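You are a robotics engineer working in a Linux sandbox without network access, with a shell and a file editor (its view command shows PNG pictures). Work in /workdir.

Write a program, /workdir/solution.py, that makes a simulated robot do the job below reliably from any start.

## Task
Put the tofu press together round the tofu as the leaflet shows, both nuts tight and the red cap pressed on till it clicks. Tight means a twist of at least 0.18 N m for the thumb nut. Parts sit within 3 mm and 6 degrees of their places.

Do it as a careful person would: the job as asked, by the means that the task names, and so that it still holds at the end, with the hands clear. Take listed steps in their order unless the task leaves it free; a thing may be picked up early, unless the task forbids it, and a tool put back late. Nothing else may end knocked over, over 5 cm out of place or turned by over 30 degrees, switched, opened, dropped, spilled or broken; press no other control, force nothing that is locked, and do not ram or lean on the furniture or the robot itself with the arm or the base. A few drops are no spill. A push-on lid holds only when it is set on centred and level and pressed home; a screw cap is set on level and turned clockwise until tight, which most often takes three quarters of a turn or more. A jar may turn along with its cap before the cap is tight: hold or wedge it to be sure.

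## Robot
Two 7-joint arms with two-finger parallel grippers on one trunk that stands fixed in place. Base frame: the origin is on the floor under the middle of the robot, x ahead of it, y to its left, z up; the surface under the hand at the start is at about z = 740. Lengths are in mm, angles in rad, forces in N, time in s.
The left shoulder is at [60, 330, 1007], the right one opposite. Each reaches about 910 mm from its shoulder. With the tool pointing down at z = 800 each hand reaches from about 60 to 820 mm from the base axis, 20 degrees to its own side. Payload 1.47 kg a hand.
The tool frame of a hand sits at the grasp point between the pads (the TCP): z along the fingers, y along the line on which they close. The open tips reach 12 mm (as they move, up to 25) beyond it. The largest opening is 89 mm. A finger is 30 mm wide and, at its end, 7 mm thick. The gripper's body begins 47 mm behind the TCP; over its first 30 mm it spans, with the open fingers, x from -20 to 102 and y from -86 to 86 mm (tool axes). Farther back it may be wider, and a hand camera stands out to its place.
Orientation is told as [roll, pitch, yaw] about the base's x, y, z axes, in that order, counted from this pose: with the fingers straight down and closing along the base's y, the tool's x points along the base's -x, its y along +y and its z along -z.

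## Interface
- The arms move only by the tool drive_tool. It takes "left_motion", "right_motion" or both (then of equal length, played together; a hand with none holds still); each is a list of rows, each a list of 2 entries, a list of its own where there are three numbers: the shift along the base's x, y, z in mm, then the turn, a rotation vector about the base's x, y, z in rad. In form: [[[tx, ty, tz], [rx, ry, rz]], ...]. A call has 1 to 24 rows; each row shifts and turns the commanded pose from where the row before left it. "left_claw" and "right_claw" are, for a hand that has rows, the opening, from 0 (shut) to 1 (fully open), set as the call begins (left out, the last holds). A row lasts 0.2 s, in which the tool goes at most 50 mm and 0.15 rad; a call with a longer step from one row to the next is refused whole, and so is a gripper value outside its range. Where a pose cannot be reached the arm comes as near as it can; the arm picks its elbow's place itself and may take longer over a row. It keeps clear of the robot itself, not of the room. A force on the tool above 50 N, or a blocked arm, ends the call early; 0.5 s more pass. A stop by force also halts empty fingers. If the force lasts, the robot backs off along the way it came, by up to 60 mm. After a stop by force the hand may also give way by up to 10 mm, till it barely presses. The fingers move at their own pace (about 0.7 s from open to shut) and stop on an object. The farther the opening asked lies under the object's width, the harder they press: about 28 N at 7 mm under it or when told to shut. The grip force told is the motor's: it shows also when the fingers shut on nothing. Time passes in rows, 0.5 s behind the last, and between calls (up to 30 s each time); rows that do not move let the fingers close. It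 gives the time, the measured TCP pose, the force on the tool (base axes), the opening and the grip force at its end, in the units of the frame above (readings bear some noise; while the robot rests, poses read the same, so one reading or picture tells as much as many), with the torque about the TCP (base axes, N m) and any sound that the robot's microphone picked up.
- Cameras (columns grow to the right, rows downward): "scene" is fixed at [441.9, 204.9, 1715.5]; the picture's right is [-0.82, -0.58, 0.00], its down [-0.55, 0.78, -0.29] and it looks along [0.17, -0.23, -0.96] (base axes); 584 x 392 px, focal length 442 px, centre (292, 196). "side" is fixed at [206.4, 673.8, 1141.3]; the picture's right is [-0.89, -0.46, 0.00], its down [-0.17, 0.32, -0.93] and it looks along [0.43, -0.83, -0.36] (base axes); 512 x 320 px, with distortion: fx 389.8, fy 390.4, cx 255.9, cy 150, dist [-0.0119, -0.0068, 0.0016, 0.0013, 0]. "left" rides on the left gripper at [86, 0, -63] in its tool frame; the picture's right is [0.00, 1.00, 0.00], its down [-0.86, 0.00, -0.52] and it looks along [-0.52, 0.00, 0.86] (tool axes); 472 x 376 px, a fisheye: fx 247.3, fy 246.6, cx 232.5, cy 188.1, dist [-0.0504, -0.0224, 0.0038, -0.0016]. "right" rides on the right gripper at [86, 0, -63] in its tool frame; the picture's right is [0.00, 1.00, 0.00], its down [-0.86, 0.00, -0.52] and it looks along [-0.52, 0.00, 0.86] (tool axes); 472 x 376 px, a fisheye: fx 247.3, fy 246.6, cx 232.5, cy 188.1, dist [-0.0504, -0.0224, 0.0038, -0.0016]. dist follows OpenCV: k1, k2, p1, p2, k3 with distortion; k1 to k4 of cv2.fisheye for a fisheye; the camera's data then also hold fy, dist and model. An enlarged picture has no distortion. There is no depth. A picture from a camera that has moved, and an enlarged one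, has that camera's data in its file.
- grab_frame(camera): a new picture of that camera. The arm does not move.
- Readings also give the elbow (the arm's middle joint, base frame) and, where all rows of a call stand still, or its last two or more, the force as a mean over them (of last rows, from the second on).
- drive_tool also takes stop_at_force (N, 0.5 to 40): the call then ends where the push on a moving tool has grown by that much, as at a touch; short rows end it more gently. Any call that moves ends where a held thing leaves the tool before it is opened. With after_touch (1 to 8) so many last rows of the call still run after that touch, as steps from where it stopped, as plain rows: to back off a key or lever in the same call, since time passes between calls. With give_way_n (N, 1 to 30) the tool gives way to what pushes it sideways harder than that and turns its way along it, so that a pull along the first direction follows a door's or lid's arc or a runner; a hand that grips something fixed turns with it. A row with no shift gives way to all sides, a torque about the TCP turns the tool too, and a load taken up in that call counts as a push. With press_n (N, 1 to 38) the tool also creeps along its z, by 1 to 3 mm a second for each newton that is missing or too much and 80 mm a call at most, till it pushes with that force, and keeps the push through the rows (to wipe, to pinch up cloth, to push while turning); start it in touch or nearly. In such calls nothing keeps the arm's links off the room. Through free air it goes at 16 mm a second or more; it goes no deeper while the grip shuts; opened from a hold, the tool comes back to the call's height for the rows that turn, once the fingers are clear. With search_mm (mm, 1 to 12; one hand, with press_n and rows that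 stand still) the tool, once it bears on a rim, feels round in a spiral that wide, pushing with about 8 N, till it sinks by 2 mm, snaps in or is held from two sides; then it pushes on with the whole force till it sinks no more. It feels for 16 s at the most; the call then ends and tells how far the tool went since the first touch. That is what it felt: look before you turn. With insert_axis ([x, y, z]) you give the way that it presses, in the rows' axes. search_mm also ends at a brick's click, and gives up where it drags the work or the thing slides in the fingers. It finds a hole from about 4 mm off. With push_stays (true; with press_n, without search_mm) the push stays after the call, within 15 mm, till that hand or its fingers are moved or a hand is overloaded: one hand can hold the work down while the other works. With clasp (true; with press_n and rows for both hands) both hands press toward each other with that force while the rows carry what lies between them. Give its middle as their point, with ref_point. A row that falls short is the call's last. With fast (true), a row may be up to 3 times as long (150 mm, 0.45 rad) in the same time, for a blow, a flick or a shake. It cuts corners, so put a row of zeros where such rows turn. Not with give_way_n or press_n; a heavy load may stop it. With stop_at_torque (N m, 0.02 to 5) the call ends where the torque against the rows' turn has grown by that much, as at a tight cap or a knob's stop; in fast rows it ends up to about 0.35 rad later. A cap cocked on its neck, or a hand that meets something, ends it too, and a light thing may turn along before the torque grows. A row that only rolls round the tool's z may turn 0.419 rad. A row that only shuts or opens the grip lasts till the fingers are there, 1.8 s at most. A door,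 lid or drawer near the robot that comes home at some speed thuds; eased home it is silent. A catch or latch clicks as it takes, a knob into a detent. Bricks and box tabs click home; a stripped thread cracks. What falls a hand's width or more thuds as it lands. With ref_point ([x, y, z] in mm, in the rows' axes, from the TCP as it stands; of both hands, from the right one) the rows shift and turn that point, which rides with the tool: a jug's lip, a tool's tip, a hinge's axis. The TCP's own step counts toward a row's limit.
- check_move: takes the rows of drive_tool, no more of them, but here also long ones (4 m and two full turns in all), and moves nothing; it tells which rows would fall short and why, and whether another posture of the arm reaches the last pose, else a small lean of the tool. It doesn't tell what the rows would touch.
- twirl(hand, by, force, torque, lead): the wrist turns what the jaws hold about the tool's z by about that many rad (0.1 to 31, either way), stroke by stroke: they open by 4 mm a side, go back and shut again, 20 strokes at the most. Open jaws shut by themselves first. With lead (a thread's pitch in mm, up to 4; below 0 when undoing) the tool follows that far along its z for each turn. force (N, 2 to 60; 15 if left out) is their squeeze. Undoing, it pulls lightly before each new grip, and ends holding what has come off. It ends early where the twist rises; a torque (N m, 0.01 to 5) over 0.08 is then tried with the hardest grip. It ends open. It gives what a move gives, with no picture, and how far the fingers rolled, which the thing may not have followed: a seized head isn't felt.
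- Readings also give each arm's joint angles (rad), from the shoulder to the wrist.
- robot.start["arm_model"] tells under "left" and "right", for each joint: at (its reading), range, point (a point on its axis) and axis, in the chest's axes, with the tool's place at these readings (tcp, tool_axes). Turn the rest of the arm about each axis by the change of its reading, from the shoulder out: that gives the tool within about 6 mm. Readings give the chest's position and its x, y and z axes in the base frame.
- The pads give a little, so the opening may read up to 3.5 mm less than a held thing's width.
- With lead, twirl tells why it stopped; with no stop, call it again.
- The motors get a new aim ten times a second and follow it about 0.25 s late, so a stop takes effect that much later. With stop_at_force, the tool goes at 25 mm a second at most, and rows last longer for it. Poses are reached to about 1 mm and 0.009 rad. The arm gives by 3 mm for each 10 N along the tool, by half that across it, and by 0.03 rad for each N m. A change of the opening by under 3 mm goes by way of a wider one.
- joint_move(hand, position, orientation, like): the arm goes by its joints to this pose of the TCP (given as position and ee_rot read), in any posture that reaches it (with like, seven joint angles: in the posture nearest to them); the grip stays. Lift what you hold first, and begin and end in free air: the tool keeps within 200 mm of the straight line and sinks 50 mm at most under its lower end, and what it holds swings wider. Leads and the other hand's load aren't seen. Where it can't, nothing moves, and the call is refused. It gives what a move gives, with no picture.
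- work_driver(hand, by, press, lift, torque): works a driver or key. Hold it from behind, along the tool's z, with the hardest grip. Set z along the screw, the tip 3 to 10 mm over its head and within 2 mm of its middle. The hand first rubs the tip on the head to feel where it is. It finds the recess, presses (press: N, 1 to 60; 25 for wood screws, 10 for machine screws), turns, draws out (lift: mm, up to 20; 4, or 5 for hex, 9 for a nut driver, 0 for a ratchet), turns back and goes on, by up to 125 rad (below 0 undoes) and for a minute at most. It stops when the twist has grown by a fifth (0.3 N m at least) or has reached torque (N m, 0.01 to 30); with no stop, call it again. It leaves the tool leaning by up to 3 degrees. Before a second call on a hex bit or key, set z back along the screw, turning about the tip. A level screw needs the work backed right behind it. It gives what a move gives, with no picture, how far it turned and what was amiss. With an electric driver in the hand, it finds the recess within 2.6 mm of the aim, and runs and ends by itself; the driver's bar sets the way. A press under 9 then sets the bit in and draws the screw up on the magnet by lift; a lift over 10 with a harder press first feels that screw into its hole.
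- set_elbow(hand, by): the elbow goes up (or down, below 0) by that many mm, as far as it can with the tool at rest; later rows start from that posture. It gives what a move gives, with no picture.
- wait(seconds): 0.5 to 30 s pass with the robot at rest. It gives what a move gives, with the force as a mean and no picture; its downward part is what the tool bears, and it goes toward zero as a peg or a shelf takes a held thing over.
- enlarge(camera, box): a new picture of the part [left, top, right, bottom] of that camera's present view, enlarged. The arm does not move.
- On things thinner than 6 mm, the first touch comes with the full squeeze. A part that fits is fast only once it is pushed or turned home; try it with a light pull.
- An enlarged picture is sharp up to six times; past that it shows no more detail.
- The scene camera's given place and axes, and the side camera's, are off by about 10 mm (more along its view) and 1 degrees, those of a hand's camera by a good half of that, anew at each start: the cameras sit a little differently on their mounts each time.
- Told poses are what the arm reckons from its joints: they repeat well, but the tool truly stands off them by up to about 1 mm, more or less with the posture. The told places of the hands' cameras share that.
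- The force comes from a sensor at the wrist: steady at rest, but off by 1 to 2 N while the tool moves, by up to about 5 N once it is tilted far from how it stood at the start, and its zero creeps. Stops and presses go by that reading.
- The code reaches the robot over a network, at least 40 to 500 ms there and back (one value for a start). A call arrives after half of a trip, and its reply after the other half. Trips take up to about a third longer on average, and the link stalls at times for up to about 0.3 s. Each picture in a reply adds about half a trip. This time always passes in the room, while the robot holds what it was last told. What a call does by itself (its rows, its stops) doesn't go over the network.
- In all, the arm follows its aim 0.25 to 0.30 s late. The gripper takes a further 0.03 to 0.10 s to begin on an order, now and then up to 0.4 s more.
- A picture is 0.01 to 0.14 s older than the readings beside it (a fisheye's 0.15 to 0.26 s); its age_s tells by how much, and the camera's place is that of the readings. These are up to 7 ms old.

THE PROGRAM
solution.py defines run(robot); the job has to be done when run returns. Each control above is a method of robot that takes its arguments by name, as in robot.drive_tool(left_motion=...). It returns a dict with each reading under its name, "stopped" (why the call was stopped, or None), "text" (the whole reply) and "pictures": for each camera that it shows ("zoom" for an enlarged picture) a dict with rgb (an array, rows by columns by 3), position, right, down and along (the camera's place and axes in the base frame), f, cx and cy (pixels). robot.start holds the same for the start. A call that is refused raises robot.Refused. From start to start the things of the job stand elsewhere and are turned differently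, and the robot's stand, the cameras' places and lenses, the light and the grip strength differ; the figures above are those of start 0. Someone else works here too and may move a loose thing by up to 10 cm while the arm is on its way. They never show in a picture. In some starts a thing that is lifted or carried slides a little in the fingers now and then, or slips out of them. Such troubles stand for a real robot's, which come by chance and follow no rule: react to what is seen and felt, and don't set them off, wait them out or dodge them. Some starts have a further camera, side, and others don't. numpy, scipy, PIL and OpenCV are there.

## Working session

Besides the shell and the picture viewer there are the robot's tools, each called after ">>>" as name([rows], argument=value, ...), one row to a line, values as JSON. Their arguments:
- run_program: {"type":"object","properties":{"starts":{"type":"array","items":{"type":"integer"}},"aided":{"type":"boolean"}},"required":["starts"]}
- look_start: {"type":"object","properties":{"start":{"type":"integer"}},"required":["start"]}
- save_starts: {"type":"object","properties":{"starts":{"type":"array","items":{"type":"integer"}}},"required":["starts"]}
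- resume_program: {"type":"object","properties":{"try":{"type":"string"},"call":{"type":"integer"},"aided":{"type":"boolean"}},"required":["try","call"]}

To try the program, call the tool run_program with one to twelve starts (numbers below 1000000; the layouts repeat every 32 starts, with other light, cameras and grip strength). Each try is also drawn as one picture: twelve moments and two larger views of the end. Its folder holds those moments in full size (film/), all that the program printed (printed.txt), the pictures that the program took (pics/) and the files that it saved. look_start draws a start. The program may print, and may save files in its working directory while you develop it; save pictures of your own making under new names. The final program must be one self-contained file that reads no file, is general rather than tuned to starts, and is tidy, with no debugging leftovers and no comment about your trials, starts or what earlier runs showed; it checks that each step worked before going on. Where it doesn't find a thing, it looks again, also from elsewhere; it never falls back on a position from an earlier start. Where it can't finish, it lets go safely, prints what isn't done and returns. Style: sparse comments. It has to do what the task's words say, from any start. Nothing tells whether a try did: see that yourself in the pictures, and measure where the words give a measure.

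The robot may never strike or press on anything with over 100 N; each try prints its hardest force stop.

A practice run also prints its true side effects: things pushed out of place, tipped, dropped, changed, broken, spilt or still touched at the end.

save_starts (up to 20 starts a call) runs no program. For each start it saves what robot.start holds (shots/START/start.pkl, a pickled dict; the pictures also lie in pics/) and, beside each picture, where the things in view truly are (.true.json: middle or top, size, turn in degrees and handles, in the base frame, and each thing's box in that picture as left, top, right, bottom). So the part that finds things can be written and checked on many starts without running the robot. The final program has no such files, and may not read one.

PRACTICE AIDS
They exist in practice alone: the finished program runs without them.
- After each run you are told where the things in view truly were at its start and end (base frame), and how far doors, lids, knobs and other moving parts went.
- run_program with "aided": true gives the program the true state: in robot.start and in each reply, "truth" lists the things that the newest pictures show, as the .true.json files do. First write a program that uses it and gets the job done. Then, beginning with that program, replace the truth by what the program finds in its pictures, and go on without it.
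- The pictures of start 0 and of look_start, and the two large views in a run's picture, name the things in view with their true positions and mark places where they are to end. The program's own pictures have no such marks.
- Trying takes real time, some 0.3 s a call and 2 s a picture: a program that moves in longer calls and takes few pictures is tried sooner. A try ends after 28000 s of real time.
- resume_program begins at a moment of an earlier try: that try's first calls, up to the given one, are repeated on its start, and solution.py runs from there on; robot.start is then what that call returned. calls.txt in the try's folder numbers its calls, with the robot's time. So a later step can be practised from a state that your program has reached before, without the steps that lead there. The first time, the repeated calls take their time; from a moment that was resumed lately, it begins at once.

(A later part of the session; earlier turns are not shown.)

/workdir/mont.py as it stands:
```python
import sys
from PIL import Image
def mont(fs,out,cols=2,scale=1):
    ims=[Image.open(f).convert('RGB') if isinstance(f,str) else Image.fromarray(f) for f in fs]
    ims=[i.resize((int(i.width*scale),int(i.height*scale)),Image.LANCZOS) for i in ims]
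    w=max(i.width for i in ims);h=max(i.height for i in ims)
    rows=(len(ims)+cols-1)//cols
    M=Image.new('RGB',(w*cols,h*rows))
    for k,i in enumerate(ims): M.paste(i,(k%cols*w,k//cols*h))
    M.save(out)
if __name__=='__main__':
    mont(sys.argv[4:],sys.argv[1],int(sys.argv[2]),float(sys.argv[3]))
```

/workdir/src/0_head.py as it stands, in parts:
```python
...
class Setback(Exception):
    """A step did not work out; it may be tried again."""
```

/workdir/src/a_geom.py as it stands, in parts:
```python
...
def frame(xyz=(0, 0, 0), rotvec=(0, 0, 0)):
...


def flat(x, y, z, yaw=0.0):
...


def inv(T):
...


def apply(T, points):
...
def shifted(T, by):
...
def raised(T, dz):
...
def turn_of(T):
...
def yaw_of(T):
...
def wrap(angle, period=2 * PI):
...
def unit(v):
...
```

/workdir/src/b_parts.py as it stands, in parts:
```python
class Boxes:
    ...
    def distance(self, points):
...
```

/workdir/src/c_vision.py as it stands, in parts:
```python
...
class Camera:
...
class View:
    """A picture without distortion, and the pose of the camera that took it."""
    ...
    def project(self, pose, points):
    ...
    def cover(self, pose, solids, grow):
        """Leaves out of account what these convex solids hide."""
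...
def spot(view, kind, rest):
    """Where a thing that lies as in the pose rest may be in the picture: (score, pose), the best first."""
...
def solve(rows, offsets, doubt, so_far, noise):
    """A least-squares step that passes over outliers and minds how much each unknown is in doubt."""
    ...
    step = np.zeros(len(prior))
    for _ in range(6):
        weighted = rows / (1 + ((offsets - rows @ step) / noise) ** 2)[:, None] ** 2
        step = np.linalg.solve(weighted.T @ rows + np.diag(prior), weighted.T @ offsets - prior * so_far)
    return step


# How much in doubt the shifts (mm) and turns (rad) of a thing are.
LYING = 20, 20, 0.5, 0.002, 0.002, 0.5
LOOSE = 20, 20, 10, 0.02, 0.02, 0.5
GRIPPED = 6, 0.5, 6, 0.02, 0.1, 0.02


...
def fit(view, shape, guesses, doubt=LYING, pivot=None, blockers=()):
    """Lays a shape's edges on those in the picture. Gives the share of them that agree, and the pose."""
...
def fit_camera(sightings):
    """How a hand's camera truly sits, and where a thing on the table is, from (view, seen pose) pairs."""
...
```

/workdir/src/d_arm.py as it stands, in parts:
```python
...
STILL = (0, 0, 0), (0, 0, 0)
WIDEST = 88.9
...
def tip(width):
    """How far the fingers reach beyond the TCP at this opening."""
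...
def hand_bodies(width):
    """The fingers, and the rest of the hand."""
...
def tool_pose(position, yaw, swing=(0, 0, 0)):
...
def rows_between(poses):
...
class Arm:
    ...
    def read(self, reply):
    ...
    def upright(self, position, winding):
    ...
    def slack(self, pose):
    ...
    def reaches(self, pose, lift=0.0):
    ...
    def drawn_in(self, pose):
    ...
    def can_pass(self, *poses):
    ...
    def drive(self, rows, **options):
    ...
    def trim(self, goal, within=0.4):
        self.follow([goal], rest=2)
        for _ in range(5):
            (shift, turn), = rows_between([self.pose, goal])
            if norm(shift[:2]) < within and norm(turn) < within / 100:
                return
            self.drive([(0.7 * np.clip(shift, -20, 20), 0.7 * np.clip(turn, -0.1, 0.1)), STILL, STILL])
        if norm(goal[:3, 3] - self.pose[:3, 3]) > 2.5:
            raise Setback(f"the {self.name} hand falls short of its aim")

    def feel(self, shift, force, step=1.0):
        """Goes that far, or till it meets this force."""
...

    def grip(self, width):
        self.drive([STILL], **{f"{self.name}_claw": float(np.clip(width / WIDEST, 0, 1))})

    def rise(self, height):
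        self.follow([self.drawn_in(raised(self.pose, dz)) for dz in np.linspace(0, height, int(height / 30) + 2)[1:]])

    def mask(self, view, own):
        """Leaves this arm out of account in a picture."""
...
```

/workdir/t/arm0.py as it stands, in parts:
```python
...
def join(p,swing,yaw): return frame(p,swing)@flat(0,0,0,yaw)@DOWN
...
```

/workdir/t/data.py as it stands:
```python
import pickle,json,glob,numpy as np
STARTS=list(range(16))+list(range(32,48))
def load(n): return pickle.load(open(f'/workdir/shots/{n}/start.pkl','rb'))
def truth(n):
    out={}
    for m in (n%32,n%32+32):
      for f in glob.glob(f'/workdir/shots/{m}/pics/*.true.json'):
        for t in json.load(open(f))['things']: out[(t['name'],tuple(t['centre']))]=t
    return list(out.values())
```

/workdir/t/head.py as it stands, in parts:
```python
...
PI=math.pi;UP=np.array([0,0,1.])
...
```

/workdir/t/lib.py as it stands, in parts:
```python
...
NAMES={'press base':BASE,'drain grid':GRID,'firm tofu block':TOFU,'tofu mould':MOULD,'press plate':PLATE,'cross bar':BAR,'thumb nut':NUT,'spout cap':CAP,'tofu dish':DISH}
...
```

View /workdir/t/b.png

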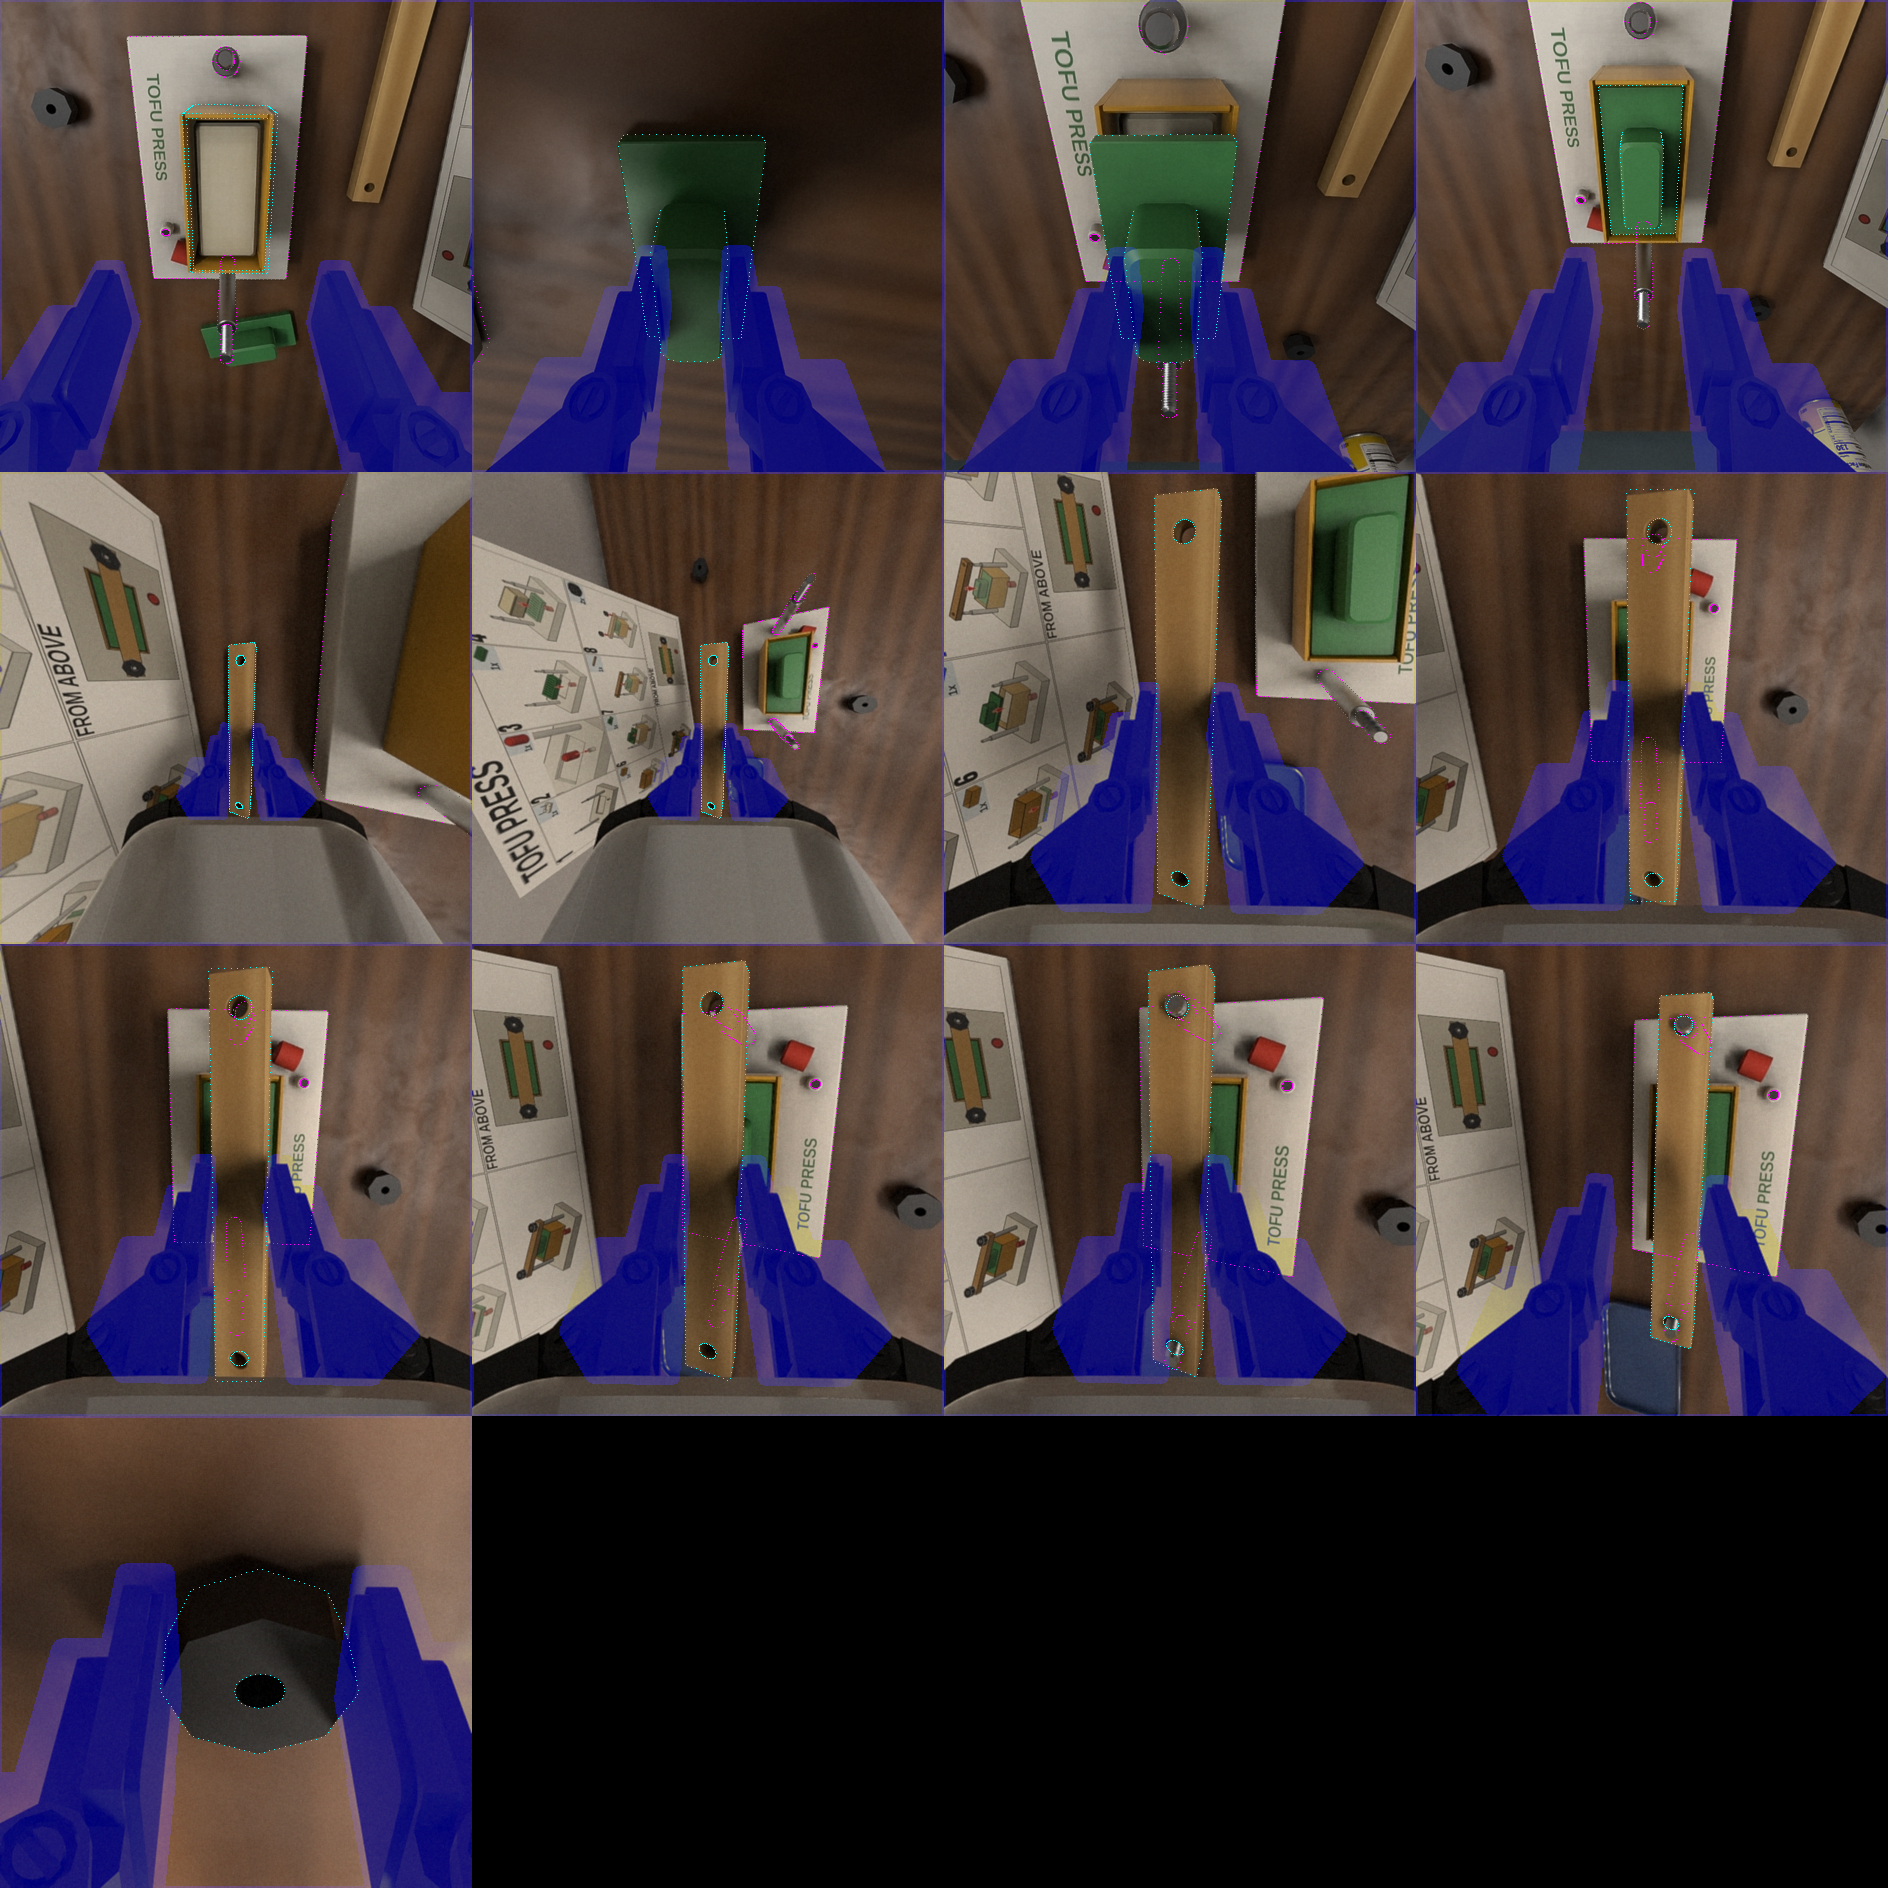

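```bash
cd /workdir; cat > src/e_table.py <<'E'


# ---------------------------------------------------------------- what lies where

@dataclass(eq=False)
class Thing:
    kind: Kind
    seat: np.ndarray = None     # its place on the base
    entry: float = 0.0          # how far over that place it may first touch
    pose: np.ndarray = None
    mounted: bool = False


def differ(kind, a, b):
    """By how many millimetres and radians two poses of a thing differ."""
    change = inv(a) @ b
    return norm(change[:3, 3]), max(abs(wrap(yaw_of(change), kind.period)), math.acos(min(change[2, 2], 1)))


class Table:
    def __init__(self, robot):
        self.arms = Arm(robot, "left"), Arm(robot, "right")
        self.scene = Camera(robot, "scene")
        self.leaflet, self.base, self.dish = Thing(LEAFLET), Thing(BASE), Thing(DISH)
        self.parts = [Thing(kind, flat(*place, height), entry) for kind, place, height, entry in (
            (CAP, SPOUT, 30, 10), (GRID, RECESS, 24, 6), (TOFU, RECESS, 40, 0), (MOULD, RECESS, 30, 46),
            (PLATE, RECESS, 76, 12), (BAR, RECESS, 111, 24), (NUT, POSTS[0], 127, 8), (NUT, POSTS[1], 127, 8))]

    def standing(self, *without):
        without += tuple(arm.load for arm in self.arms)
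        return [thing for thing in (self.leaflet, self.base, self.dish, *self.parts)
                if thing.pose is not None and thing not in without]

    def put(self, thing, pose):
        for part in self.parts:
            if thing is self.base and part.mounted:
                part.pose = pose @ inv(thing.pose) @ part.pose
        thing.pose = pose

    def gap(self, body, pose, *without):
        return min(thing.kind.body.gap(body, inv(thing.pose) @ pose) for thing in self.standing(*without))

    def room(self, arm, pose, width, *without):
        """Free space round hand and forearm. The fingers get by with half as much."""
        fingers, rest = hand_bodies(round(width))
        wrist = arm.wrist(pose)
        forearm = wrist + np.outer((0, 70, 140), unit(arm.shoulder - wrist))
        return min(2 * self.gap(fingers, pose, *without), self.gap(rest, pose, *without),
                   apply(pose, rest.points)[:, 2].min() - TABLE, wrist[2] - 70 - TABLE,
                   *(t.kind.body.distance(apply(inv(t.pose), forearm)) - 70 for t in self.standing(*without)))

    def look(self, camera, box=None):
        view = camera.look(box)
        for arm in self.arms:
            arm.mask(view, own=arm.camera is camera)
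        return view

    def measure(self, view, thing, guesses, doubt=LYING):
        blockers = [(other.kind.shape, other.pose) for other in self.standing(thing, self.dish, self.leaflet)]
        blockers += [(arm.load.kind.shape, arm.pose @ arm.held) for arm in self.arms if arm.load]
        return fit(view, thing.kind.shape, guesses, doubt, blockers=blockers)

    def follow(self, view, thing, least=0.8):
        """Measures a thing anew if it shows about where it was."""
        share, pose = self.measure(view, thing, [thing.pose])
        if share > least:
            self.put(thing, pose)
        return share > least

    def candidates(self, view, thing):
        taken = [other for other in self.standing(thing, self.dish) if other.kind.colour is thing.kind.colour]
        poses = []
        for score, pose in spot(view, thing.kind, frame((0, 0, TABLE), (0, thing.kind.lean, 0))):
            if score > 0.4 and all(norm(pose[:2, 3] - p[:2, 3]) > 25 for p in poses + [t.pose for t in taken]):
                poses.append(pose)
        if self.dish.pose is not None and thing in self.parts:
            poses = [raised(p, 4 * (DISH.body.distance(apply(inv(self.dish.pose), [p[:3, 3]])) < 3)) for p in poses]
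        return poses[:3]

    def identify(self, view, thing, pose, doubt=LYING):
        """The exact pose of a thing that seems to be about there, or None if it is something else."""
        share, pose = self.measure(view, thing, [pose, pose @ flat(0, 0, 0, PI)][:1 + (thing is self.base)], doubt)
        return pose if share > (0.75 if thing is self.base else 0.65) else None

    def find(self, view, thing):
        """Looks for a thing in a hand's picture."""
        if thing.pose is not None and self.follow(view, thing):
            return True
        for pose in self.candidates(view, thing):
            pose = self.identify(view, thing, pose)
            if pose is not None:
                self.put(thing, pose)
                return True
        return False

    def close_up(self, view, kind, pose):
        pixels = view.project(pose, np.vstack(kind.shape.corners))
        middle, half = (pixels.min(0) + pixels.max(0)) / 2, max(0.6 * np.ptp(pixels, axis=0).max(), 32)
        return self.look(self.scene, np.r_[middle - half, middle + half])

    def survey(self):
        """Brings all that the scene camera shows up to date. Gives the things that it saw."""
        view, seen = self.look(self.scene), []
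        for thing in (self.leaflet, self.base, self.dish, *self.parts):
            if thing.mounted or any(thing is arm.load for arm in self.arms):
                continue
            if self.find_from_afar(view, thing):
                seen.append(thing)
            if thing.pose is not None and thing is not self.dish and (thing in seen or thing is self.leaflet):
                view.cover(thing.pose, thing.kind.shape.corners, 2)
        return seen

    def find_from_afar(self, view, thing):
        poses = self.candidates(view, thing)
        for pose in poses if thing.pose is not None else []:
            turn = wrap(yaw_of(pose) - yaw_of(thing.pose), PI)
            if norm(pose[:2, 3] - thing.pose[:2, 3]) < 14 and (abs(turn) < 0.15 or thing.kind.period < PI):
                return True
        for pose in poses:
            if thing in (self.leaflet, self.dish):
                pose = fit(view, thing.kind.shape, [pose])[1]
            else:
                pose = self.identify(self.close_up(view, thing.kind, pose), thing, pose, AFAR)
            if pose is not None:
                self.put(thing, pose)
                return True
        return False

    def align_scene(self, base):
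        """Moves the scene camera, and all that it saw, so that the base is where a hand measured it."""
        view = self.look(self.scene)
        change = base @ inv(self.base.pose)
        self.scene.correction, self.scene.calibrated = inv(view.told) @ change @ view.pose, True
        for thing in self.standing():
            thing.pose = change @ thing.pose
E
cat > src/f_plan.py <<'E'


# ---------------------------------------------------------------- planning

LIFT = 25.0
CRUISE = TABLE + 185


@dataclass(eq=False)
class Grasp:
    cost: float
    hold: np.ndarray    # the tool in the thing's frame
    opening: float
    tilt: float
    square: bool        # the pads lie flat on the thing


@functools.lru_cache(None)
def grasps(kind):
    """Ways to take a thing, the plainest first. A leaning hand reaches farther."""
    top, ledge = kind.body.corners[-1, 1, 2], kind.body.corners[-1, 0, 2]
    slides = np.unique(np.linspace(-kind.slide, kind.slide, 5))
    slants = (0, -1, 1, -2, 2) if kind.period == PI else (0,)
    found = []
    for turn, slide, tilt, roll, skew in itertools.product(
            np.arange(0, 6.28, max(kind.period, PI / 8)), slides, np.arange(-20, 51, 10) * DEG,
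            np.multiply(slants, 7.5 * DEG), np.multiply(slants, 12 * DEG)):
        rise, end = abs(math.sin(roll)), tip(kind.width)
        opening = min(kind.width + 18 + 32 * abs(math.sin(skew)) + (top - kind.grip) * rise, WIDEST)
        low = max(kind.grip, ledge + 1.5 + (opening / 2 + 7) * rise - (end - tip(opening)) * math.cos(tilt))
        if low + kind.width / 2 * rise > top - 3:
            continue
        back = math.copysign(max(0, end * abs(math.sin(tilt)) - 16 * math.cos(tilt) + 2), tilt)
        hold = (flat(0, 0, 0, turn) @ flat(slide, 0, (top + low) / 2, skew) @ frame(rotvec=(roll, 0, 0))
                @ tool_pose((-back, 0, (low - top) / 2 + end * math.cos(tilt) + 16 * abs(math.sin(tilt))),
                            PI, (0, -tilt, 0)))
        cost = abs(tilt) + 3 * abs(roll) + 4 * abs(skew) + abs(slide) / 80
        found.append(Grasp(cost, hold, opening, tilt, roll == skew == 0))
    return sorted(found, key=lambda grasp: grasp.cost)


class Planner:
    def __init__(self, table):
        self.table = table

    def strain(self, arm, pose, width, part, lift=LIFT):
        """How awkward a pose is; infinite if it is out of reach or too tight."""
        room = self.table.room(arm, pose, width, part) if arm.reaches(pose, lift) else 0
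        return math.inf if room < 8 else max(0, 20 - room) / 20 + max(0, 15 - arm.slack(pose)) / 100

    def picks(self, part, to_seat):
        """(arm, grasp, seat) for taking a part, the best first; the seat is turned to suit the grasp."""
        kind, options, best = part.kind, [], math.inf
        steepest = {NUT: 0.0, CAP: 0.4}.get(kind, 0.6)
        for grasp, arm in itertools.product(grasps(kind), self.table.arms):
            if grasp.cost > best + 0.4:
                break
            if to_seat and not (grasp.square and abs(grasp.tilt) <= steepest):
                continue
            pick = part.pose @ grasp.hold
            cost = grasp.cost + self.strain(arm, pick, grasp.opening, part)
            if cost == math.inf or kind.body.gap(hand_bodies(round(grasp.opening))[1], grasp.hold) < 6:
                continue
            cost += 0.04 * abs(arm.winding(pick) - arm.winding(arm.pose)) + norm((pick - arm.pose)[:2, 3]) / 1500
            for turn in np.arange(0, 6.28, max(kind.period, PI / 4)) if to_seat else [0]:
                seat, extra = part.seat @ flat(0, 0, 0, turn), 0
                if to_seat:
                    place = self.table.base.pose @ seat @ grasp.hold
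                    extra = self.strain(arm, raised(place, 6), kind.width + 12, part, part.entry + 18)
                    extra += 0.06 * abs(arm.winding(place) - arm.winding(pick))
                    if kind is NUT and abs(arm.winding(place) - 3.05 - 2.25 * arm.side) > 0.4:
                        continue
                if extra < math.inf:
                    options.append((cost + extra, arm, grasp, seat if to_seat else None))
                    best = min(best, cost + extra)
        return [option[1:] for option in sorted(options, key=lambda option: option[0])]

    def free_places(self, arm, part, avoid=()):
        """Tool poses that lay the held part on a free spot of the table, handy for both arms."""
        here, home = (arm.pose @ arm.held)[:2, 3], self.table.base.pose[:2, 3]

        def detour(spot):
            handy = min(other.slack(other.upright((*spot, TABLE + 60), PI)) for other in self.table.arms)
            return norm(spot - here) + 0.5 * norm(spot - home) + 500 * (handy < 20)

        spots = sorted(np.mgrid[340:661:32, -320:321:32].reshape(2, -1).T, key=detour)
        for margin, place, turn in itertools.product((40, 22), spots, (0, 0.5, -0.5, 1, -1, 1.6, -1.6)):
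            pose = flat(*place, TABLE, yaw_of(arm.pose @ arm.held) + turn)
            gaps = [self.table.gap(part.kind.body, pose)] + [BASE.body.gap(part.kind.body, inv(a) @ pose) for a in avoid]
            if min(gaps) > margin and self.strain(arm, pose @ inv(arm.held), arm.width + 20, part) < 0.2:
                yield pose @ inv(arm.held)

    def way(self, arm, goal):
        """Poses that lead to the goal over all that stands between. A load stays as low as it can."""
        course = arm.course(goal)
        lowest = min(arm.pose[2, 3], goal[2, 3])
        if not arm.load and len(course) > 3:
            lowest = max(lowest, CRUISE)

        def at(pose, z):
            return arm.drawn_in(raised(pose, z - pose[2, 3]))

        def free(pose):
            return self.table.room(arm, pose, arm.width) > 15 and (
                not arm.load or self.table.gap(arm.load.kind.body, pose @ arm.held) > 15)

        levels = np.arange(lowest, TABLE + 340, 15)
        heights = [next((z for z in levels if free(at(pose, z))), TABLE + 340) for pose in course[1:-1]]
        heights = np.array([arm.pose[2, 3], *heights, goal[2, 3]])
        heights = np.minimum(np.maximum.accumulate(heights), np.maximum.accumulate(heights[::-1])[::-1])
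        heights = [heights[max(i - 1, 0):i + 2].max() for i in range(len(course))]
        return ([at(arm.pose, z) for z in np.arange(arm.pose[2, 3] + 40, heights[0], 40)]
                + [at(pose, z) for pose, z in zip(course, heights)]
                + [at(goal, z) for z in np.arange(goal[2, 3] + 40, heights[-1], 40)[::-1]] + [goal])

    def workable(self, base, spare=0.0):
        """Whether an upright hand gets over each stud."""
        return all(max(arm.slack(arm.upright(apply(base, (*post, STUD_TOP + 55)), PI)) for arm in self.table.arms) > spare
                   for post in POSTS)

    def pulls(self):
        """(parts in the way, post, shift, poses passed) for drawing the base within reach, the best first."""
        base, options = self.table.base, []
        for post, heading in itertools.product(POSTS, np.arange(0, 6.28, PI / 12)):
            step, trailing, passed = 10 * np.array([math.cos(heading), math.sin(heading), 0]), base.pose, []
            for count in range(1, 26):
                # The base moves somewhere between going straight and trailing freely behind its post.
                held = apply(trailing, (*post, 0))
                lever = held - trailing[:3, 3]
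                swivel = np.cross(lever, step)[2] / (lever @ lever + 90 ** 2)
                trailing = flat(*held + step, swivel) @ flat(*-held) @ trailing
                passed += [shifted(base.pose, count * step), trailing]
                if all(self.workable(pose, 8) for pose in passed[-2:]):
                    in_way = [thing for thing in self.table.standing(base) if not thing.mounted and
                              min(BASE.body.gap(thing.kind.body, inv(pose) @ thing.pose) for pose in passed)
                              < min(18, BASE.body.gap(thing.kind.body, inv(base.pose) @ thing.pose) - 3)]
                    if all(thing in self.table.parts for thing in in_way):
                        cost = 10 * count + 200 * len(in_way) + 150 * differ(BASE, base.pose, trailing)[1]
                        options.append((cost, in_way, post, count * step, passed))
                    break
        return [option[1:] for option in sorted(options, key=lambda option: option[0])]

    def post_holds(self, post, shift):
        """(arm, tool pose) for taking a post of the base under its thread."""
        base = self.table.base
        for tilt, arm, winding in itertools.product(np.arange(0, 51, 10) * DEG, self.table.arms,
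                                                    PI + np.array([0, 0.4, -0.4, 0.8, -0.8, 1.6, -1.6])):
            point = apply(base.pose, (*post, 100))
            pose = arm.upright(point, winding) @ frame(rotvec=(0, tilt, 0)) @ frame((0, 0, -14))
            if (BASE.body.gap(hand_bodies(36)[1], inv(base.pose) @ pose) > 8
                    and all(self.strain(arm, p, 36, base, 50) < 0.3 for p in (pose, shifted(pose, shift)))):
                yield arm, pose
E
cat > src/g_job.py <<'E'


# ---------------------------------------------------------------- the job

class Job:
    def __init__(self, robot):
        self.robot = robot
        self.table = Table(robot)
        self.planner = Planner(self.table)
        self.arms, self.base = self.table.arms, self.table.base

    def travel(self, arm, goal):
        arm.follow(self.planner.way(arm, goal), rest=2)
        if norm((goal - arm.pose)[:3, 3]) > 3:
            arm.trim(goal, 2)

    def park(self, arm):
        place = arm.shoulder + (240, 70 * arm.side, 0)
        if norm(place - arm.pose[:3, 3]) > 10:
            goal = arm.upright(place, np.clip(arm.last_joint + PI, 1, 5.2))
            arm.follow(self.planner.way(arm, goal) if self.table.standing() else arm.course(goal), rest=1)

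    def use(self, arm):
        self.park(self.arms[arm is self.arms[0]])
        if not arm.camera.calibrated:
            self.calibrate(arm)

    def calibrate(self, arm):
        """Looks at the base from all round, to learn how the hand's camera sits."""
        sightings, base = [], self.base.pose
        for winding in np.linspace(0.8, 5.4, 5)[::1 if arm.last_joint < 0 else -1]:
            self.travel(arm, arm.drawn_in(arm.upright(apply(base, (0, 0, 200)), winding) @ frame((40, 0, 0))))
            view = self.table.look(arm.camera)
            for guess in self.table.candidates(view, self.base)[:1] + [base]:
                pose = self.table.identify(view, self.base, guess, LOOSE)
                if pose is not None:
                    sightings.append((view, pose))
                    base = flat(*pose[:2, 3], TABLE, yaw_of(pose))
                    break
        if len(sightings) < 4:
            raise Setback(f"the {arm.name} camera does not find the base")
        arm.camera.correction, base = fit_camera(sightings)
        arm.camera.calibrated = True
        if not self.table.scene.calibrated:
            self.table.align_scene(base)
        self.table.put(self.base, base)

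    def search(self, thing):
        """Finds a thing: from afar, then with the arms out of the way, then with the hands' cameras."""
        if thing in self.table.survey():
            return
        for arm in self.arms:
            self.park(arm)
        if thing in self.table.survey():
            return
        for arm, (x, y) in itertools.product(self.arms, ((360, 340), (600, 380), (640, 110), (380, 110))):
            self.park(self.arms[arm is self.arms[0]])
            self.travel(arm, arm.upright((x, y * arm.side, TABLE + 230), 0.5))
            if self.table.find(self.table.look(arm.camera), thing):
                return
        raise Setback(f"the {thing.kind.name} is not to be seen")

    def choose(self, part, to_seat):
        for direct in (True, False)[not to_seat:]:
            for arm, grasp, seat in self.planner.picks(part, direct)[:12]:
                self.use(arm)
                poses = [part.pose @ grasp.hold] + ([self.base.pose @ seat @ grasp.hold] if direct else [])
                if arm.can_pass(*(p for pose in poses for p in (arm.drawn_in(raised(pose, 100)), pose))):
                    return arm, grasp, seat
        raise Setback(f"no hand gets at the {part.kind.name}")

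    def take(self, part, to_seat):
        """Picks a part up. Gives the arm, and the seat if the grasp serves for putting it there."""
        kind, looked = part.kind, False
        for _ in range(5):
            arm, grasp, seat = self.choose(part, to_seat)
            pick = part.pose @ grasp.hold
            near = pick @ frame((0, 0, (kind.grip - kind.body.corners[-1, 1, 2] - 7) / math.cos(grasp.tilt)))
            hover = arm.drawn_in(raised(near, 55))
            if looked and norm((hover - arm.pose)[:3, 3]) < 25 and norm(turn_of(inv(hover) @ arm.pose)) < 0.25:
                break
            self.travel(arm, hover)
            arm.grip(grasp.opening)
            view = self.table.look(arm.camera)
            looked = self.table.find(view, part)
            if not looked:
                raise Setback(f"the {kind.name} is no longer where it was")
            for other in self.table.standing(part):
                if not other.mounted:
                    self.table.follow(view, other)
        else:
            raise Setback(f"the {kind.name} does not stay put")
        if abs(arm.width - grasp.opening) > 3:
            arm.grip(grasp.opening)
        arm.follow([hover, near])
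        arm.trim(near, 0.7)
        if arm.feel(pick[:3, 3] - arm.pose[:3, 3], 4, step=3)["stopped"] and arm.pose[2, 3] > pick[2, 3] + 3:
            raise Setback(f"the fingers met something beside the {kind.name}")
        arm.grip(kind.width - kind.squeeze)
        arm.load, arm.held = part, inv(arm.pose) @ part.pose
        if grasp.square:
            arm.held[1, 3] = 0
        else:
            arm.held = arm.held @ flat(0, 0, 0, math.atan(-arm.held[1, 0] / arm.held[1, 1]))
        self.check_hold(arm)
        arm.follow([raised(arm.pose, dz) for dz in (4, 12, LIFT)])
        self.check_hold(arm)
        return arm, seat

    def check_hold(self, arm):
        kind = arm.load.kind
        if not kind.width - 0.6 * kind.squeeze - 0.5 < arm.width < kind.width + 8:
            arm.load = None
            raise Setback(f"the {kind.name} is not in the fingers")

    def let_go(self, arm):
        part, arm.load = arm.load, None
        part.pose = arm.pose @ arm.held
        arm.grip(arm.width + 12)
        arm.rise(65)

    def lay_down(self, arm, avoid=()):
        part = arm.load
        for goal in itertools.islice(self.planner.free_places(arm, part, avoid), 12):
            if arm.can_pass(raised(goal, LIFT), goal):
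                self.travel(arm, raised(goal, 12))
                self.check_hold(arm)
                arm.feel(-14 * UP, 2.5)
                self.let_go(arm)
                part.pose = flat(*part.pose[:2, 3], TABLE, yaw_of(part.pose))
                return
        raise Setback(f"there is no free place for the {part.kind.name}")

    def draw_base_near(self):
        for in_way, post, shift, passed in self.planner.pulls():
            for part in in_way:
                self.lay_down(self.take(part, False)[0], passed)
            for arm, pose in self.planner.post_holds(post, shift):
                self.use(arm)
                if not arm.can_pass(raised(pose, 50), pose, shifted(pose, shift)):
                    continue
                hold = inv(self.base.pose) @ pose
                self.travel(arm, arm.drawn_in(raised(pose, 70)))
                arm.grip(36)
                self.see_base(self.table.look(arm.camera))
                arm.trim(raised(self.base.pose @ hold, 50), 1)
                if arm.feel(-50 * UP, 5, step=5)["stopped"]:
                    raise Setback("the fingers met something beside the post")
                arm.grip(7)
                arm.feel(shift, 25, step=5)
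                self.table.put(self.base, shifted(self.base.pose, shift))
                arm.grip(36)
                arm.rise(80)
                if not self.table.find(self.table.look(arm.camera), self.base):
                    raise Setback("the base is not where it was drawn to")
                return
        raise Setback("the base cannot be brought within reach")

    def see_base(self, view):
        if not self.table.follow(view, self.base, 0.75):
            raise Setback("the base is no longer where it was")

    def aim(self, arm, seat):
        """Measures base and held part in one picture. Gives the tool's pose with the part on its seat."""
        self.check_hold(arm)
        kind, view = arm.load.kind, self.table.look(arm.camera)
        share, pose = fit(view, kind.shape, [arm.pose @ arm.held], GRIPPED if kind.period == PI else PINCHED, arm.pose)
        if share < 0.55:
            raise Setback(f"the {kind.name} has shifted in the fingers")
        arm.held = inv(arm.pose) @ pose
        self.see_base(view)
        base = flat(*self.base.pose[:3, 3], yaw_of(self.base.pose))
        return base @ seat @ inv(arm.held)

    def insert(self, arm, seat):
        """Lowers the held part onto its seat; a cap or a nut only as far as it goes by itself."""
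        part = arm.load
        self.travel(arm, raised(self.base.pose @ seat @ inv(arm.held), part.entry + 23))
        rests_at = {CAP: 7.5, NUT: 7.5}.get(part.kind, 0)
        for offset in ((0, 0, 0), (0, 0, 0), (0.8, 0, 0), (-0.8, 0, 0), (0, 0.8, 0), (0, -0.8, 0)):
            goal = self.aim(arm, seat @ frame(offset))
            arm.trim(raised(goal, part.entry + 4))
            arm.feel((goal[2, 3] - 3 - arm.pose[2, 3]) * UP, 3, step=1.5)
            self.check_hold(arm)
            if arm.pose[2, 3] < goal[2, 3] + rests_at + 2:
                return goal
            arm.follow([raised(arm.pose, goal[2, 3] + part.entry + 23 - arm.pose[2, 3])], rest=2)
        raise Setback(f"the {part.kind.name} does not go down onto its seat")

    def press_home(self, arm):
        if not any(arm.feel(-12 * UP, force).get("heard") for force in (13, 18)):
            raise Setback("the cap did not click")

    def turn(self, arm, axis, angle, sink=0.0, **options):
        """Turns the hand clockwise about an upright axis."""
        centred_on_axis = norm(axis - arm.pose[:2, 3]) < 0.05 and not sink
        count = int(abs(angle) / (0.41 if centred_on_axis else 0.148)) + 1
        poses = [flat(*axis, -sink * t, -angle * t) @ flat(*-axis, 0) @ arm.pose for t in np.linspace(0, 1, count + 1)]
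        rows = rows_between(poses)
        for first in range(0, count, 24):
            if arm.drive(rows[first:first + 24], **options)["stopped"]:
                return False
        return True

    def screw_down(self, arm, goal):
        """Runs the held nut down its stud, stroke by stroke, and tightens it."""
        nut = arm.load
        self.turn(arm, (arm.pose @ arm.held)[:2, 3], arm.stroke(), 0.75 * PITCH)
        arm.load, nut.pose = None, arm.pose @ arm.held
        for _ in range(14):
            arm.grip(NUT.width + 11)
            arm.spin(-arm.stroke(-1) // (PI / 4) * (PI / 4) + PI / 4)
            arm.grip(NUT.width - 3)
            if arm.spin(arm.stroke(), PITCH, stop_at_torque=0.15) and self.tighten(arm):
                arm.grip(NUT.width + 12)
                arm.rise(65)
                return
        raise Setback("the nut does not get tight")

    def tighten(self, arm):
        """Turns with the hardest grip till the twist is well over the mark or the jaws begin to give."""
        arm.grip(0)
        flats, twists = arm.width, []
        for count in range(min(30, int((arm.stroke() + 0.4) / 0.06))):
            arm.spin(0.06)
            twists.append(arm.twist)
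            flats, twist = min(flats, arm.width), np.mean(twists[-4:])
            if count >= 3 and twist > 0.3 or arm.width > flats + 0.9:
                return twist > 0.2
            if count >= 8 and twist < 0.06:
                break
        return False

    def verify(self, arm, part):
        view = self.table.look(arm.camera)
        self.see_base(view)
        seat = self.base.pose @ part.seat
        turns = np.arange(3) * NUT.period / 3 if part.kind is NUT else [0]
        share, pose = self.table.measure(view, part, [seat @ flat(0, 0, 0, turn) for turn in turns])
        shift, turn = differ(part.kind, seat, pose)
        if share > 0.55:
            part.pose = pose
        if share < 0.55 or shift > 2.4 or turn > 4 * DEG and part.kind.period == PI:
            raise Setback(f"the {part.kind.name} does not sit in its place")
        part.mounted = True

    def mount(self, part):
        for thing in (self.base, part):
            if thing.pose is None:
                self.search(thing)
        if not self.table.scene.calibrated:
            self.use(min(self.arms, key=lambda arm: norm(arm.shoulder - part.pose[:3, 3])))
        if not self.planner.workable(self.base.pose):
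            self.draw_base_near()
        arm, seat = self.take(part, True)
        if seat is None:
            self.lay_down(arm)
            arm, seat = self.take(part, True)
        if seat is None:
            raise Setback(f"no hand can bring the {part.kind.name} to its place")
        goal = self.insert(arm, seat)
        if part.kind is CAP:
            self.press_home(arm)
        if part.kind is NUT:
            self.screw_down(arm, goal)
        else:
            self.let_go(arm)
        self.verify(arm, part)

    def clear_hands(self):
        for arm in self.arms:
            if arm.load:
                arm.rise(30)
                self.check_hold(arm)
                self.lay_down(arm)
            elif arm.pose[2, 3] < CRUISE:
                arm.grip(arm.width + 12)
            self.park(arm)

    def assemble(self):
        self.clear_hands()
        for part in self.table.parts:
            for attempt in range(ATTEMPTS):
                try:
                    if attempt:
                        self.clear_hands()
                        self.search(part)
                    else:
                        self.table.survey()
                    self.mount(part)
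                    break
                except (Setback, self.robot.Refused) as setback:
                    print(f"{part.kind.name}: {setback}")
            else:
                return


ATTEMPTS = 2


def run(robot):
    job = Job(robot)
    for step in (job.assemble, job.clear_hands, job.clear_hands):
        try:
            step()
        except (Setback, robot.Refused) as setback:
            print(setback)
    left = [part.kind.name for part in job.table.parts if not part.mounted]
    print("Not in place: " + ", ".join(left) if left else "The press is put together.")
E
python3 - <<'E'
s=open('/workdir/src/d_arm.py').read()
s=s.replace('''    def grip(self, width):''','''    def stroke(self, way=1):
        """How far the wrist can still roll clockwise, or the other way."""
        return 2.45 + way * self.side * self.last_joint

    def spin(self, angle, lead=0.0, **options):
        """Rolls the upright hand clockwise. Tells whether it was stopped."""
        count = int(abs(angle) / 0.41) + 1
        row = -UP * lead * angle / count / (2 * PI), -UP * angle / count
        return bool(self.drive([row] * count, **options)["stopped"])

    def grip(self, width):''')
s=s.replace('''int(height / 30) + 2)[1:]])''','''int(height / 30) + 2)[1:]], 2)''')
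s=s.replace('''        self.follow([goal], rest=2)
        for _ in range(5):
            (shift, turn), = rows_between([self.pose, goal])
            if norm(shift[:2]) < within and norm(turn) < within / 100:
                return
            self.drive([(0.7 * np.clip(shift, -20, 20), 0.7 * np.clip(turn, -0.1, 0.1)), STILL, STILL])
''','''        for _ in range(6):
            (shift, turn), = rows_between([self.pose, goal])
            if norm(shift * (1, 1, 0.5)) < within and norm(turn) < within / 100:
                return
            if norm(shift) > 3 or norm(turn) > 0.02:
                self.follow([goal], rest=2)
            else:
                self.drive([(0.7 * shift, 0.7 * turn), STILL, STILL])
''')
open('/workdir/src/d_arm.py','w').write(s)
s=open('/workdir/src/c_vision.py').read()
s=s.replace("GRIPPED = 6, 0.5, 6, 0.02, 0.1, 0.02\n","AFAR = 20, 20, 0.01, 0.002, 0.002, 0.5\nGRIPPED = 6, 0.5, 6, 0.01, 0.1, 0.02\nPINCHED = 0.3, 0.3, 3, 0.005, 0.005, 0.005\n")
open('/workdir/src/c_vision.py','w').write(s)
E
cat > t/mock.py <<'E'
exec(open('/workdir/t/lib.py').read())
import random
class Mock:
    class Refused(Exception):pass
    def __init__(s,n):
        s.start=load(n);s.t=0;s.calls=0
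def fake_drive(s,rows,**o):
    r=s.robot;r.calls+=1;r.t+=.8+.2*len(rows)
    assert len(rows)<=24
    if s.name+'_claw' in o:
        w=o[s.name+'_claw']*WIDEST;s.width=w
        for t in r.job.table.parts:
            if t.pose is not None and t.kind.body.distance(apply(inv(t.pose)@s.pose,[(0,0,20)]))<12:s.width=max(w,t.kind.width)
    for d,w in rows:
        P=s.pose.copy();P[:3,:3]=frame(rotvec=w)[:3,:3]@P[:3,:3];P[:3,3]+=d;s.pose=P
        s.last_joint+=wrap(s.winding(P)-PI-s.last_joint)
        if abs(s.last_joint)>3.05 or s.slack(P)<-5: print('   LIMIT',s.last_joint,s.slack(P))
        if r.job.table.standing():
            g=r.job.table.gap(hand_bodies(round(s.width))[1],P)
            if g<4: print('   NEAR',round(g,1),P[:3,3])
        if s.load:r.top=max(r.top,(P@s.held)[2,3]-740)
    return {'stopped':None,'heard':'snap'}
Arm.drive=fake_drive;Arm.can_pass=lambda *a:True
Table.look=lambda *a:None;Table.find=lambda *a:True;Table.follow=lambda *a:True;Table.survey=lambda s:s.standing()
Job.aim=lambda s,arm,seat:s.base.pose@seat@inv(arm.held)
Job.screw_down=lambda s,arm,*a:s.let_go(arm)
def ver(s,arm,part):part.mounted=True;print(f' top{s.robot.top:.0f}',end=' |')
Job.verify=ver
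tk=Job.take;ch=Job.choose
def choose(s,*a): s.last=ch(s,*a);return s.last
def take(s,part,d):
    s.robot.top=0;r=tk(s,part,d);arm,g,seat=s.last
    print(f" {part.kind.name} {arm.name[0]} t{g.tilt/DEG:.0f} c{g.cost:.1f}{'' if seat is not None else ' RELAY'}",end='');return r
Job.choose=choose;Job.take=take
db=Job.draw_base_near
def dbn(s):
    p=s.base.pose[:2,3].copy();db(s);print(' DRAG',s.base.pose[:2,3]-p,end='')
Job.draw_base_near=dbn
def setup(n):
    R=Mock(n);J=R.job=Job(R);R.top=0;T=J.table
    for t in truth(n):
        k=NAMES[t['name']];p=tpose(t)
        if any(o.kind is k and norm(o.pose[:2,3]-p[:2,3])<5 for o in T.standing()):continue
        next(o for o in (T.base,T.dish,*T.parts) if o.kind is k and o.pose is None).pose=p
    v=View(R.start['pictures']['scene'],T.scene)
    L=fit(v,LEAFLET.shape,[spot(v,LEAFLET,frame((0,0,TABLE),(0,LEAFLET.lean,0)))[0][1]])[1];v.cover(L,LEAFLET.shape.corners,2)
    T.leaflet.pose=shifted(L,T.base.pose[:3,3]-spot(v,BASE,flat(0,0,TABLE))[0][1][:3,3])
    T.scene.calibrated=True
    for a in J.arms:a.camera.calibrated=True
    return R,J
if __name__=='__main__':
  for n in map(int,sys.argv[1:]):
    R,J=setup(n);t0=time.time();print(n,J.table.leaflet.pose[:2,3].round(),end='');J.assemble();print(f' sim {R.t:.0f}s calls {R.calls} cpu {time.time()-t0:.0f}s')
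E
python3 t/mock.py $(seq 0 15) 2>&1 | cut -c1-420
```

```text
0 [849.  10.] cap r t0 c0.0 top63 | grid l t20 c0.5 top160 | tofu l t10 c0.2 top164 | mould r t10 c0.2 top160 | plate r t0 c0.0 top160 | bar l t10 c1.0 RELAY bar l t0 c0.0 top160 | nut l t0 c0.0 top160 | nut r t10 c0.2 RELAY nut r t0 c0.0 top160 | sim 261s calls 117 cpu 15s
1 [868.  77.] cap r t30 c0.5 RELAY cap l t0 c0.0 top85 | grid l t20 c0.5 top160 | tofu l t10 c0.2 top145 | mould r t10 c0.2 top160 | plate r t10 c0.2 top160 | bar l t0 c0.4 RELAY bar l t0 c0.0 top160 | nut l t0 c0.0 top160 | nut l t0 c0.0 top160 | sim 261s calls 117 cpu 13s
2 [870.  90.] DRAG [-30.   0.] cap l t0 c0.0 top70 | grid l t20 c0.5 top70 | tofu l t10 c0.2 top160 | mould r t10 c0.5 top160 | plate r t20 c0.3 top160 | bar l t0 c0.8 RELAY bar l t0 c0.0 top160 | nut l t0 c0.0 top160 | nut r t0 c0.0 top160 | sim 254s calls 114 cpu 14s
3 [864.  60.] cap r t0 c0.0 top160 | grid l t20 c0.5 top70 | tofu l t10 c0.2 top160 | mould r t10 c0.2 top160 | plate l t20 c0.3 top160 | bar r t0 c0.0 top160 | nut l t0 c0.0 top160 | nut r t50 c0.9 RELAY nut r t0 c0.0 top160 | sim 254s calls 110 cpu 11s
4 [866. -17.] DRAG [-91.92 -91.92] cap r t0 c0.0 top63 | grid l t20 c0.5 top160 | tofu l t10 c0.2 top63 | mould l t10 c0.2 top160 | plate r t0 c0.0 top130 | bar r t0 c0.0 top160 | nut l t10 c0.2 RELAY nut l t0 c0.0 top160 | nut r t10 c0.2 RELAY nut r t0 c0.0 top160 | sim 289s calls 127 cpu 13s
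5 [ 844. -155.] cap r t0 c0.0 top70 | grid l t20 c0.5 top161 | tofu l t10 c0.2 top160 | mould r t10 c0.2 top160 | plate r t0 c0.0 top160 | bar r t0 c0.0 top160 | nut l t0 c0.0 top160 | nut r t0 c0.0 top160 | sim 225s calls 98 cpu 9s
6 [876. -75.] cap r t0 c0.0 top160 | grid r t20 c0.5 top160 | tofu l t10 c0.2 top63 | mould r t20 c0.5 top160 | plate r t0 c0.0 top160 | bar r t30 c0.5 top160 | nut r t0 c0.0 top160 | nut r t-10 c0.2 RELAY nut r t0 c0.0 top160 | sim 227s calls 104 cpu 8s
7 [857.  94.] cap r t0 c0.0 top70 | grid l t20 c0.5 top161 | tofu l t10 c0.2 top63 | mould r t30 c0.5 RELAY mould r t10 c0.2 top145 | plate r t0 c0.0 top160 | bar l t10 c1.0 RELAY bar l t0 c0.0 top160 | nut l t0 c0.0 top160 | nut r t10 c0.2 RELAY nut r t0 c0.0 top160 | sim 285s calls 127 cpu 11s
8 [870.  20.] cap r t-10 c0.2 top100 | grid l t20 c0.5 top55 | tofu l t10 c0.2 top164 | mould l t10 c0.2 top130 | plate r t0 c0.0 top130 | bar r t-10 c1.0 RELAY bar r t0 c0.0 top160 | nut l t0 c0.0 top160 | nut r t0 c0.0 top160 | sim 239s calls 107 cpu 8s
9 [870. -25.] cap r t0 c0.0 top70 | grid l t20 c0.5 top57 | tofu l t10 c0.2 top145 | mould l t10 c0.2 top160 | plate r t0 c0.0 top115 | bar l t20 c1.1 RELAY bar l t0 c0.0 top160 | nut l t0 c0.0 top160 | nut r t0 c0.0 RELAY nut l t0 c0.0 top160 | sim 273s calls 119 cpu 11s
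10 [907.  45.] cap r t0 c0.0 top100 | grid r t20 c0.5 top58 | tofu l t-10 c1.1 RELAY tofu l t10 c0.2 top70 | mould r t10 c0.2 top160 | plate r t0 c0.0 top115 | bar r t40 c1.1 RELAY bar r t0 c0.0 top160 | nut l t0 c0.0 top160 | nut r t0 c0.0 top160 | sim 267s calls 118 cpu 9s
11 [818.  58.] cap r t0 c0.0 top85 | grid l t20 c0.5 top160 | tofu l t10 c0.2 top145 | mould r t10 c0.2 top160 | plate r t10 c0.2 top160 | bar r t40 c1.3 RELAY bar r t10 c0.2 top160 | nut l t0 c0.0 top160 | nut l t0 c0.0 top160 | sim 232s calls 106 cpu 14s
12 [863. -54.] cap r t-20 c0.3 top160 | grid l t20 c0.5 top161 | tofu l t10 c0.2 top160 | mould r t10 c0.2 top160 | plate r t0 c0.0 top160 | bar l t30 c0.8 top160 | nut l t0 c0.0 top160 | nut r t0 c0.0 top160 | sim 220s calls 97 cpu 8s
13 [ 894. -163.] DRAG [-21.21 -21.21] cap r t0 c0.0 top160 | grid r t20 c0.5 top162 | tofu r t10 c0.2 top160 | mould r t10 c0.2 top160 | plate r t0 c0.0 top145 | bar r t30 c2.1 RELAY bar r t0 c0.0 top160 | nut l t0 c0.0 RELAY nut r t0 c0.0 top160 | nut r t0 c0.0 top160 | sim 272s calls 124 cpu 10s
14 [886.  63.] DRAG [-77.27 -20.71] cap r t20 c0.3 top63 | grid r t20 c0.5 top130 | tofu l t0 c0.0 RELAY tofu r t10 c0.2 top145 | mould r t10 c0.2 top160 | plate r t0 c0.0 top160 | bar l t30 c0.5 RELAY bar r t0 c0.0 top160 | nut l t0 c0.0 RELAY nut r t0 c0.0 top160 | nut r t0 c0.0 top160 | sim 308s calls 137 cpu 9s
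15 [908. -79.] cap r t0 c0.0 top70 | grid r t20 c0.5 top55 | tofu l t10 c0.2 top145 | mould r t20 c0.3 top161 | plate r t0 c0.0 top160 | bar l t40 c3.2 RELAY bar l t0 c0.0 top160 | nut l t0 c0.0 top160 | nut r t0 c0.0 top160 | sim 246s calls 109 cpu 9s
```

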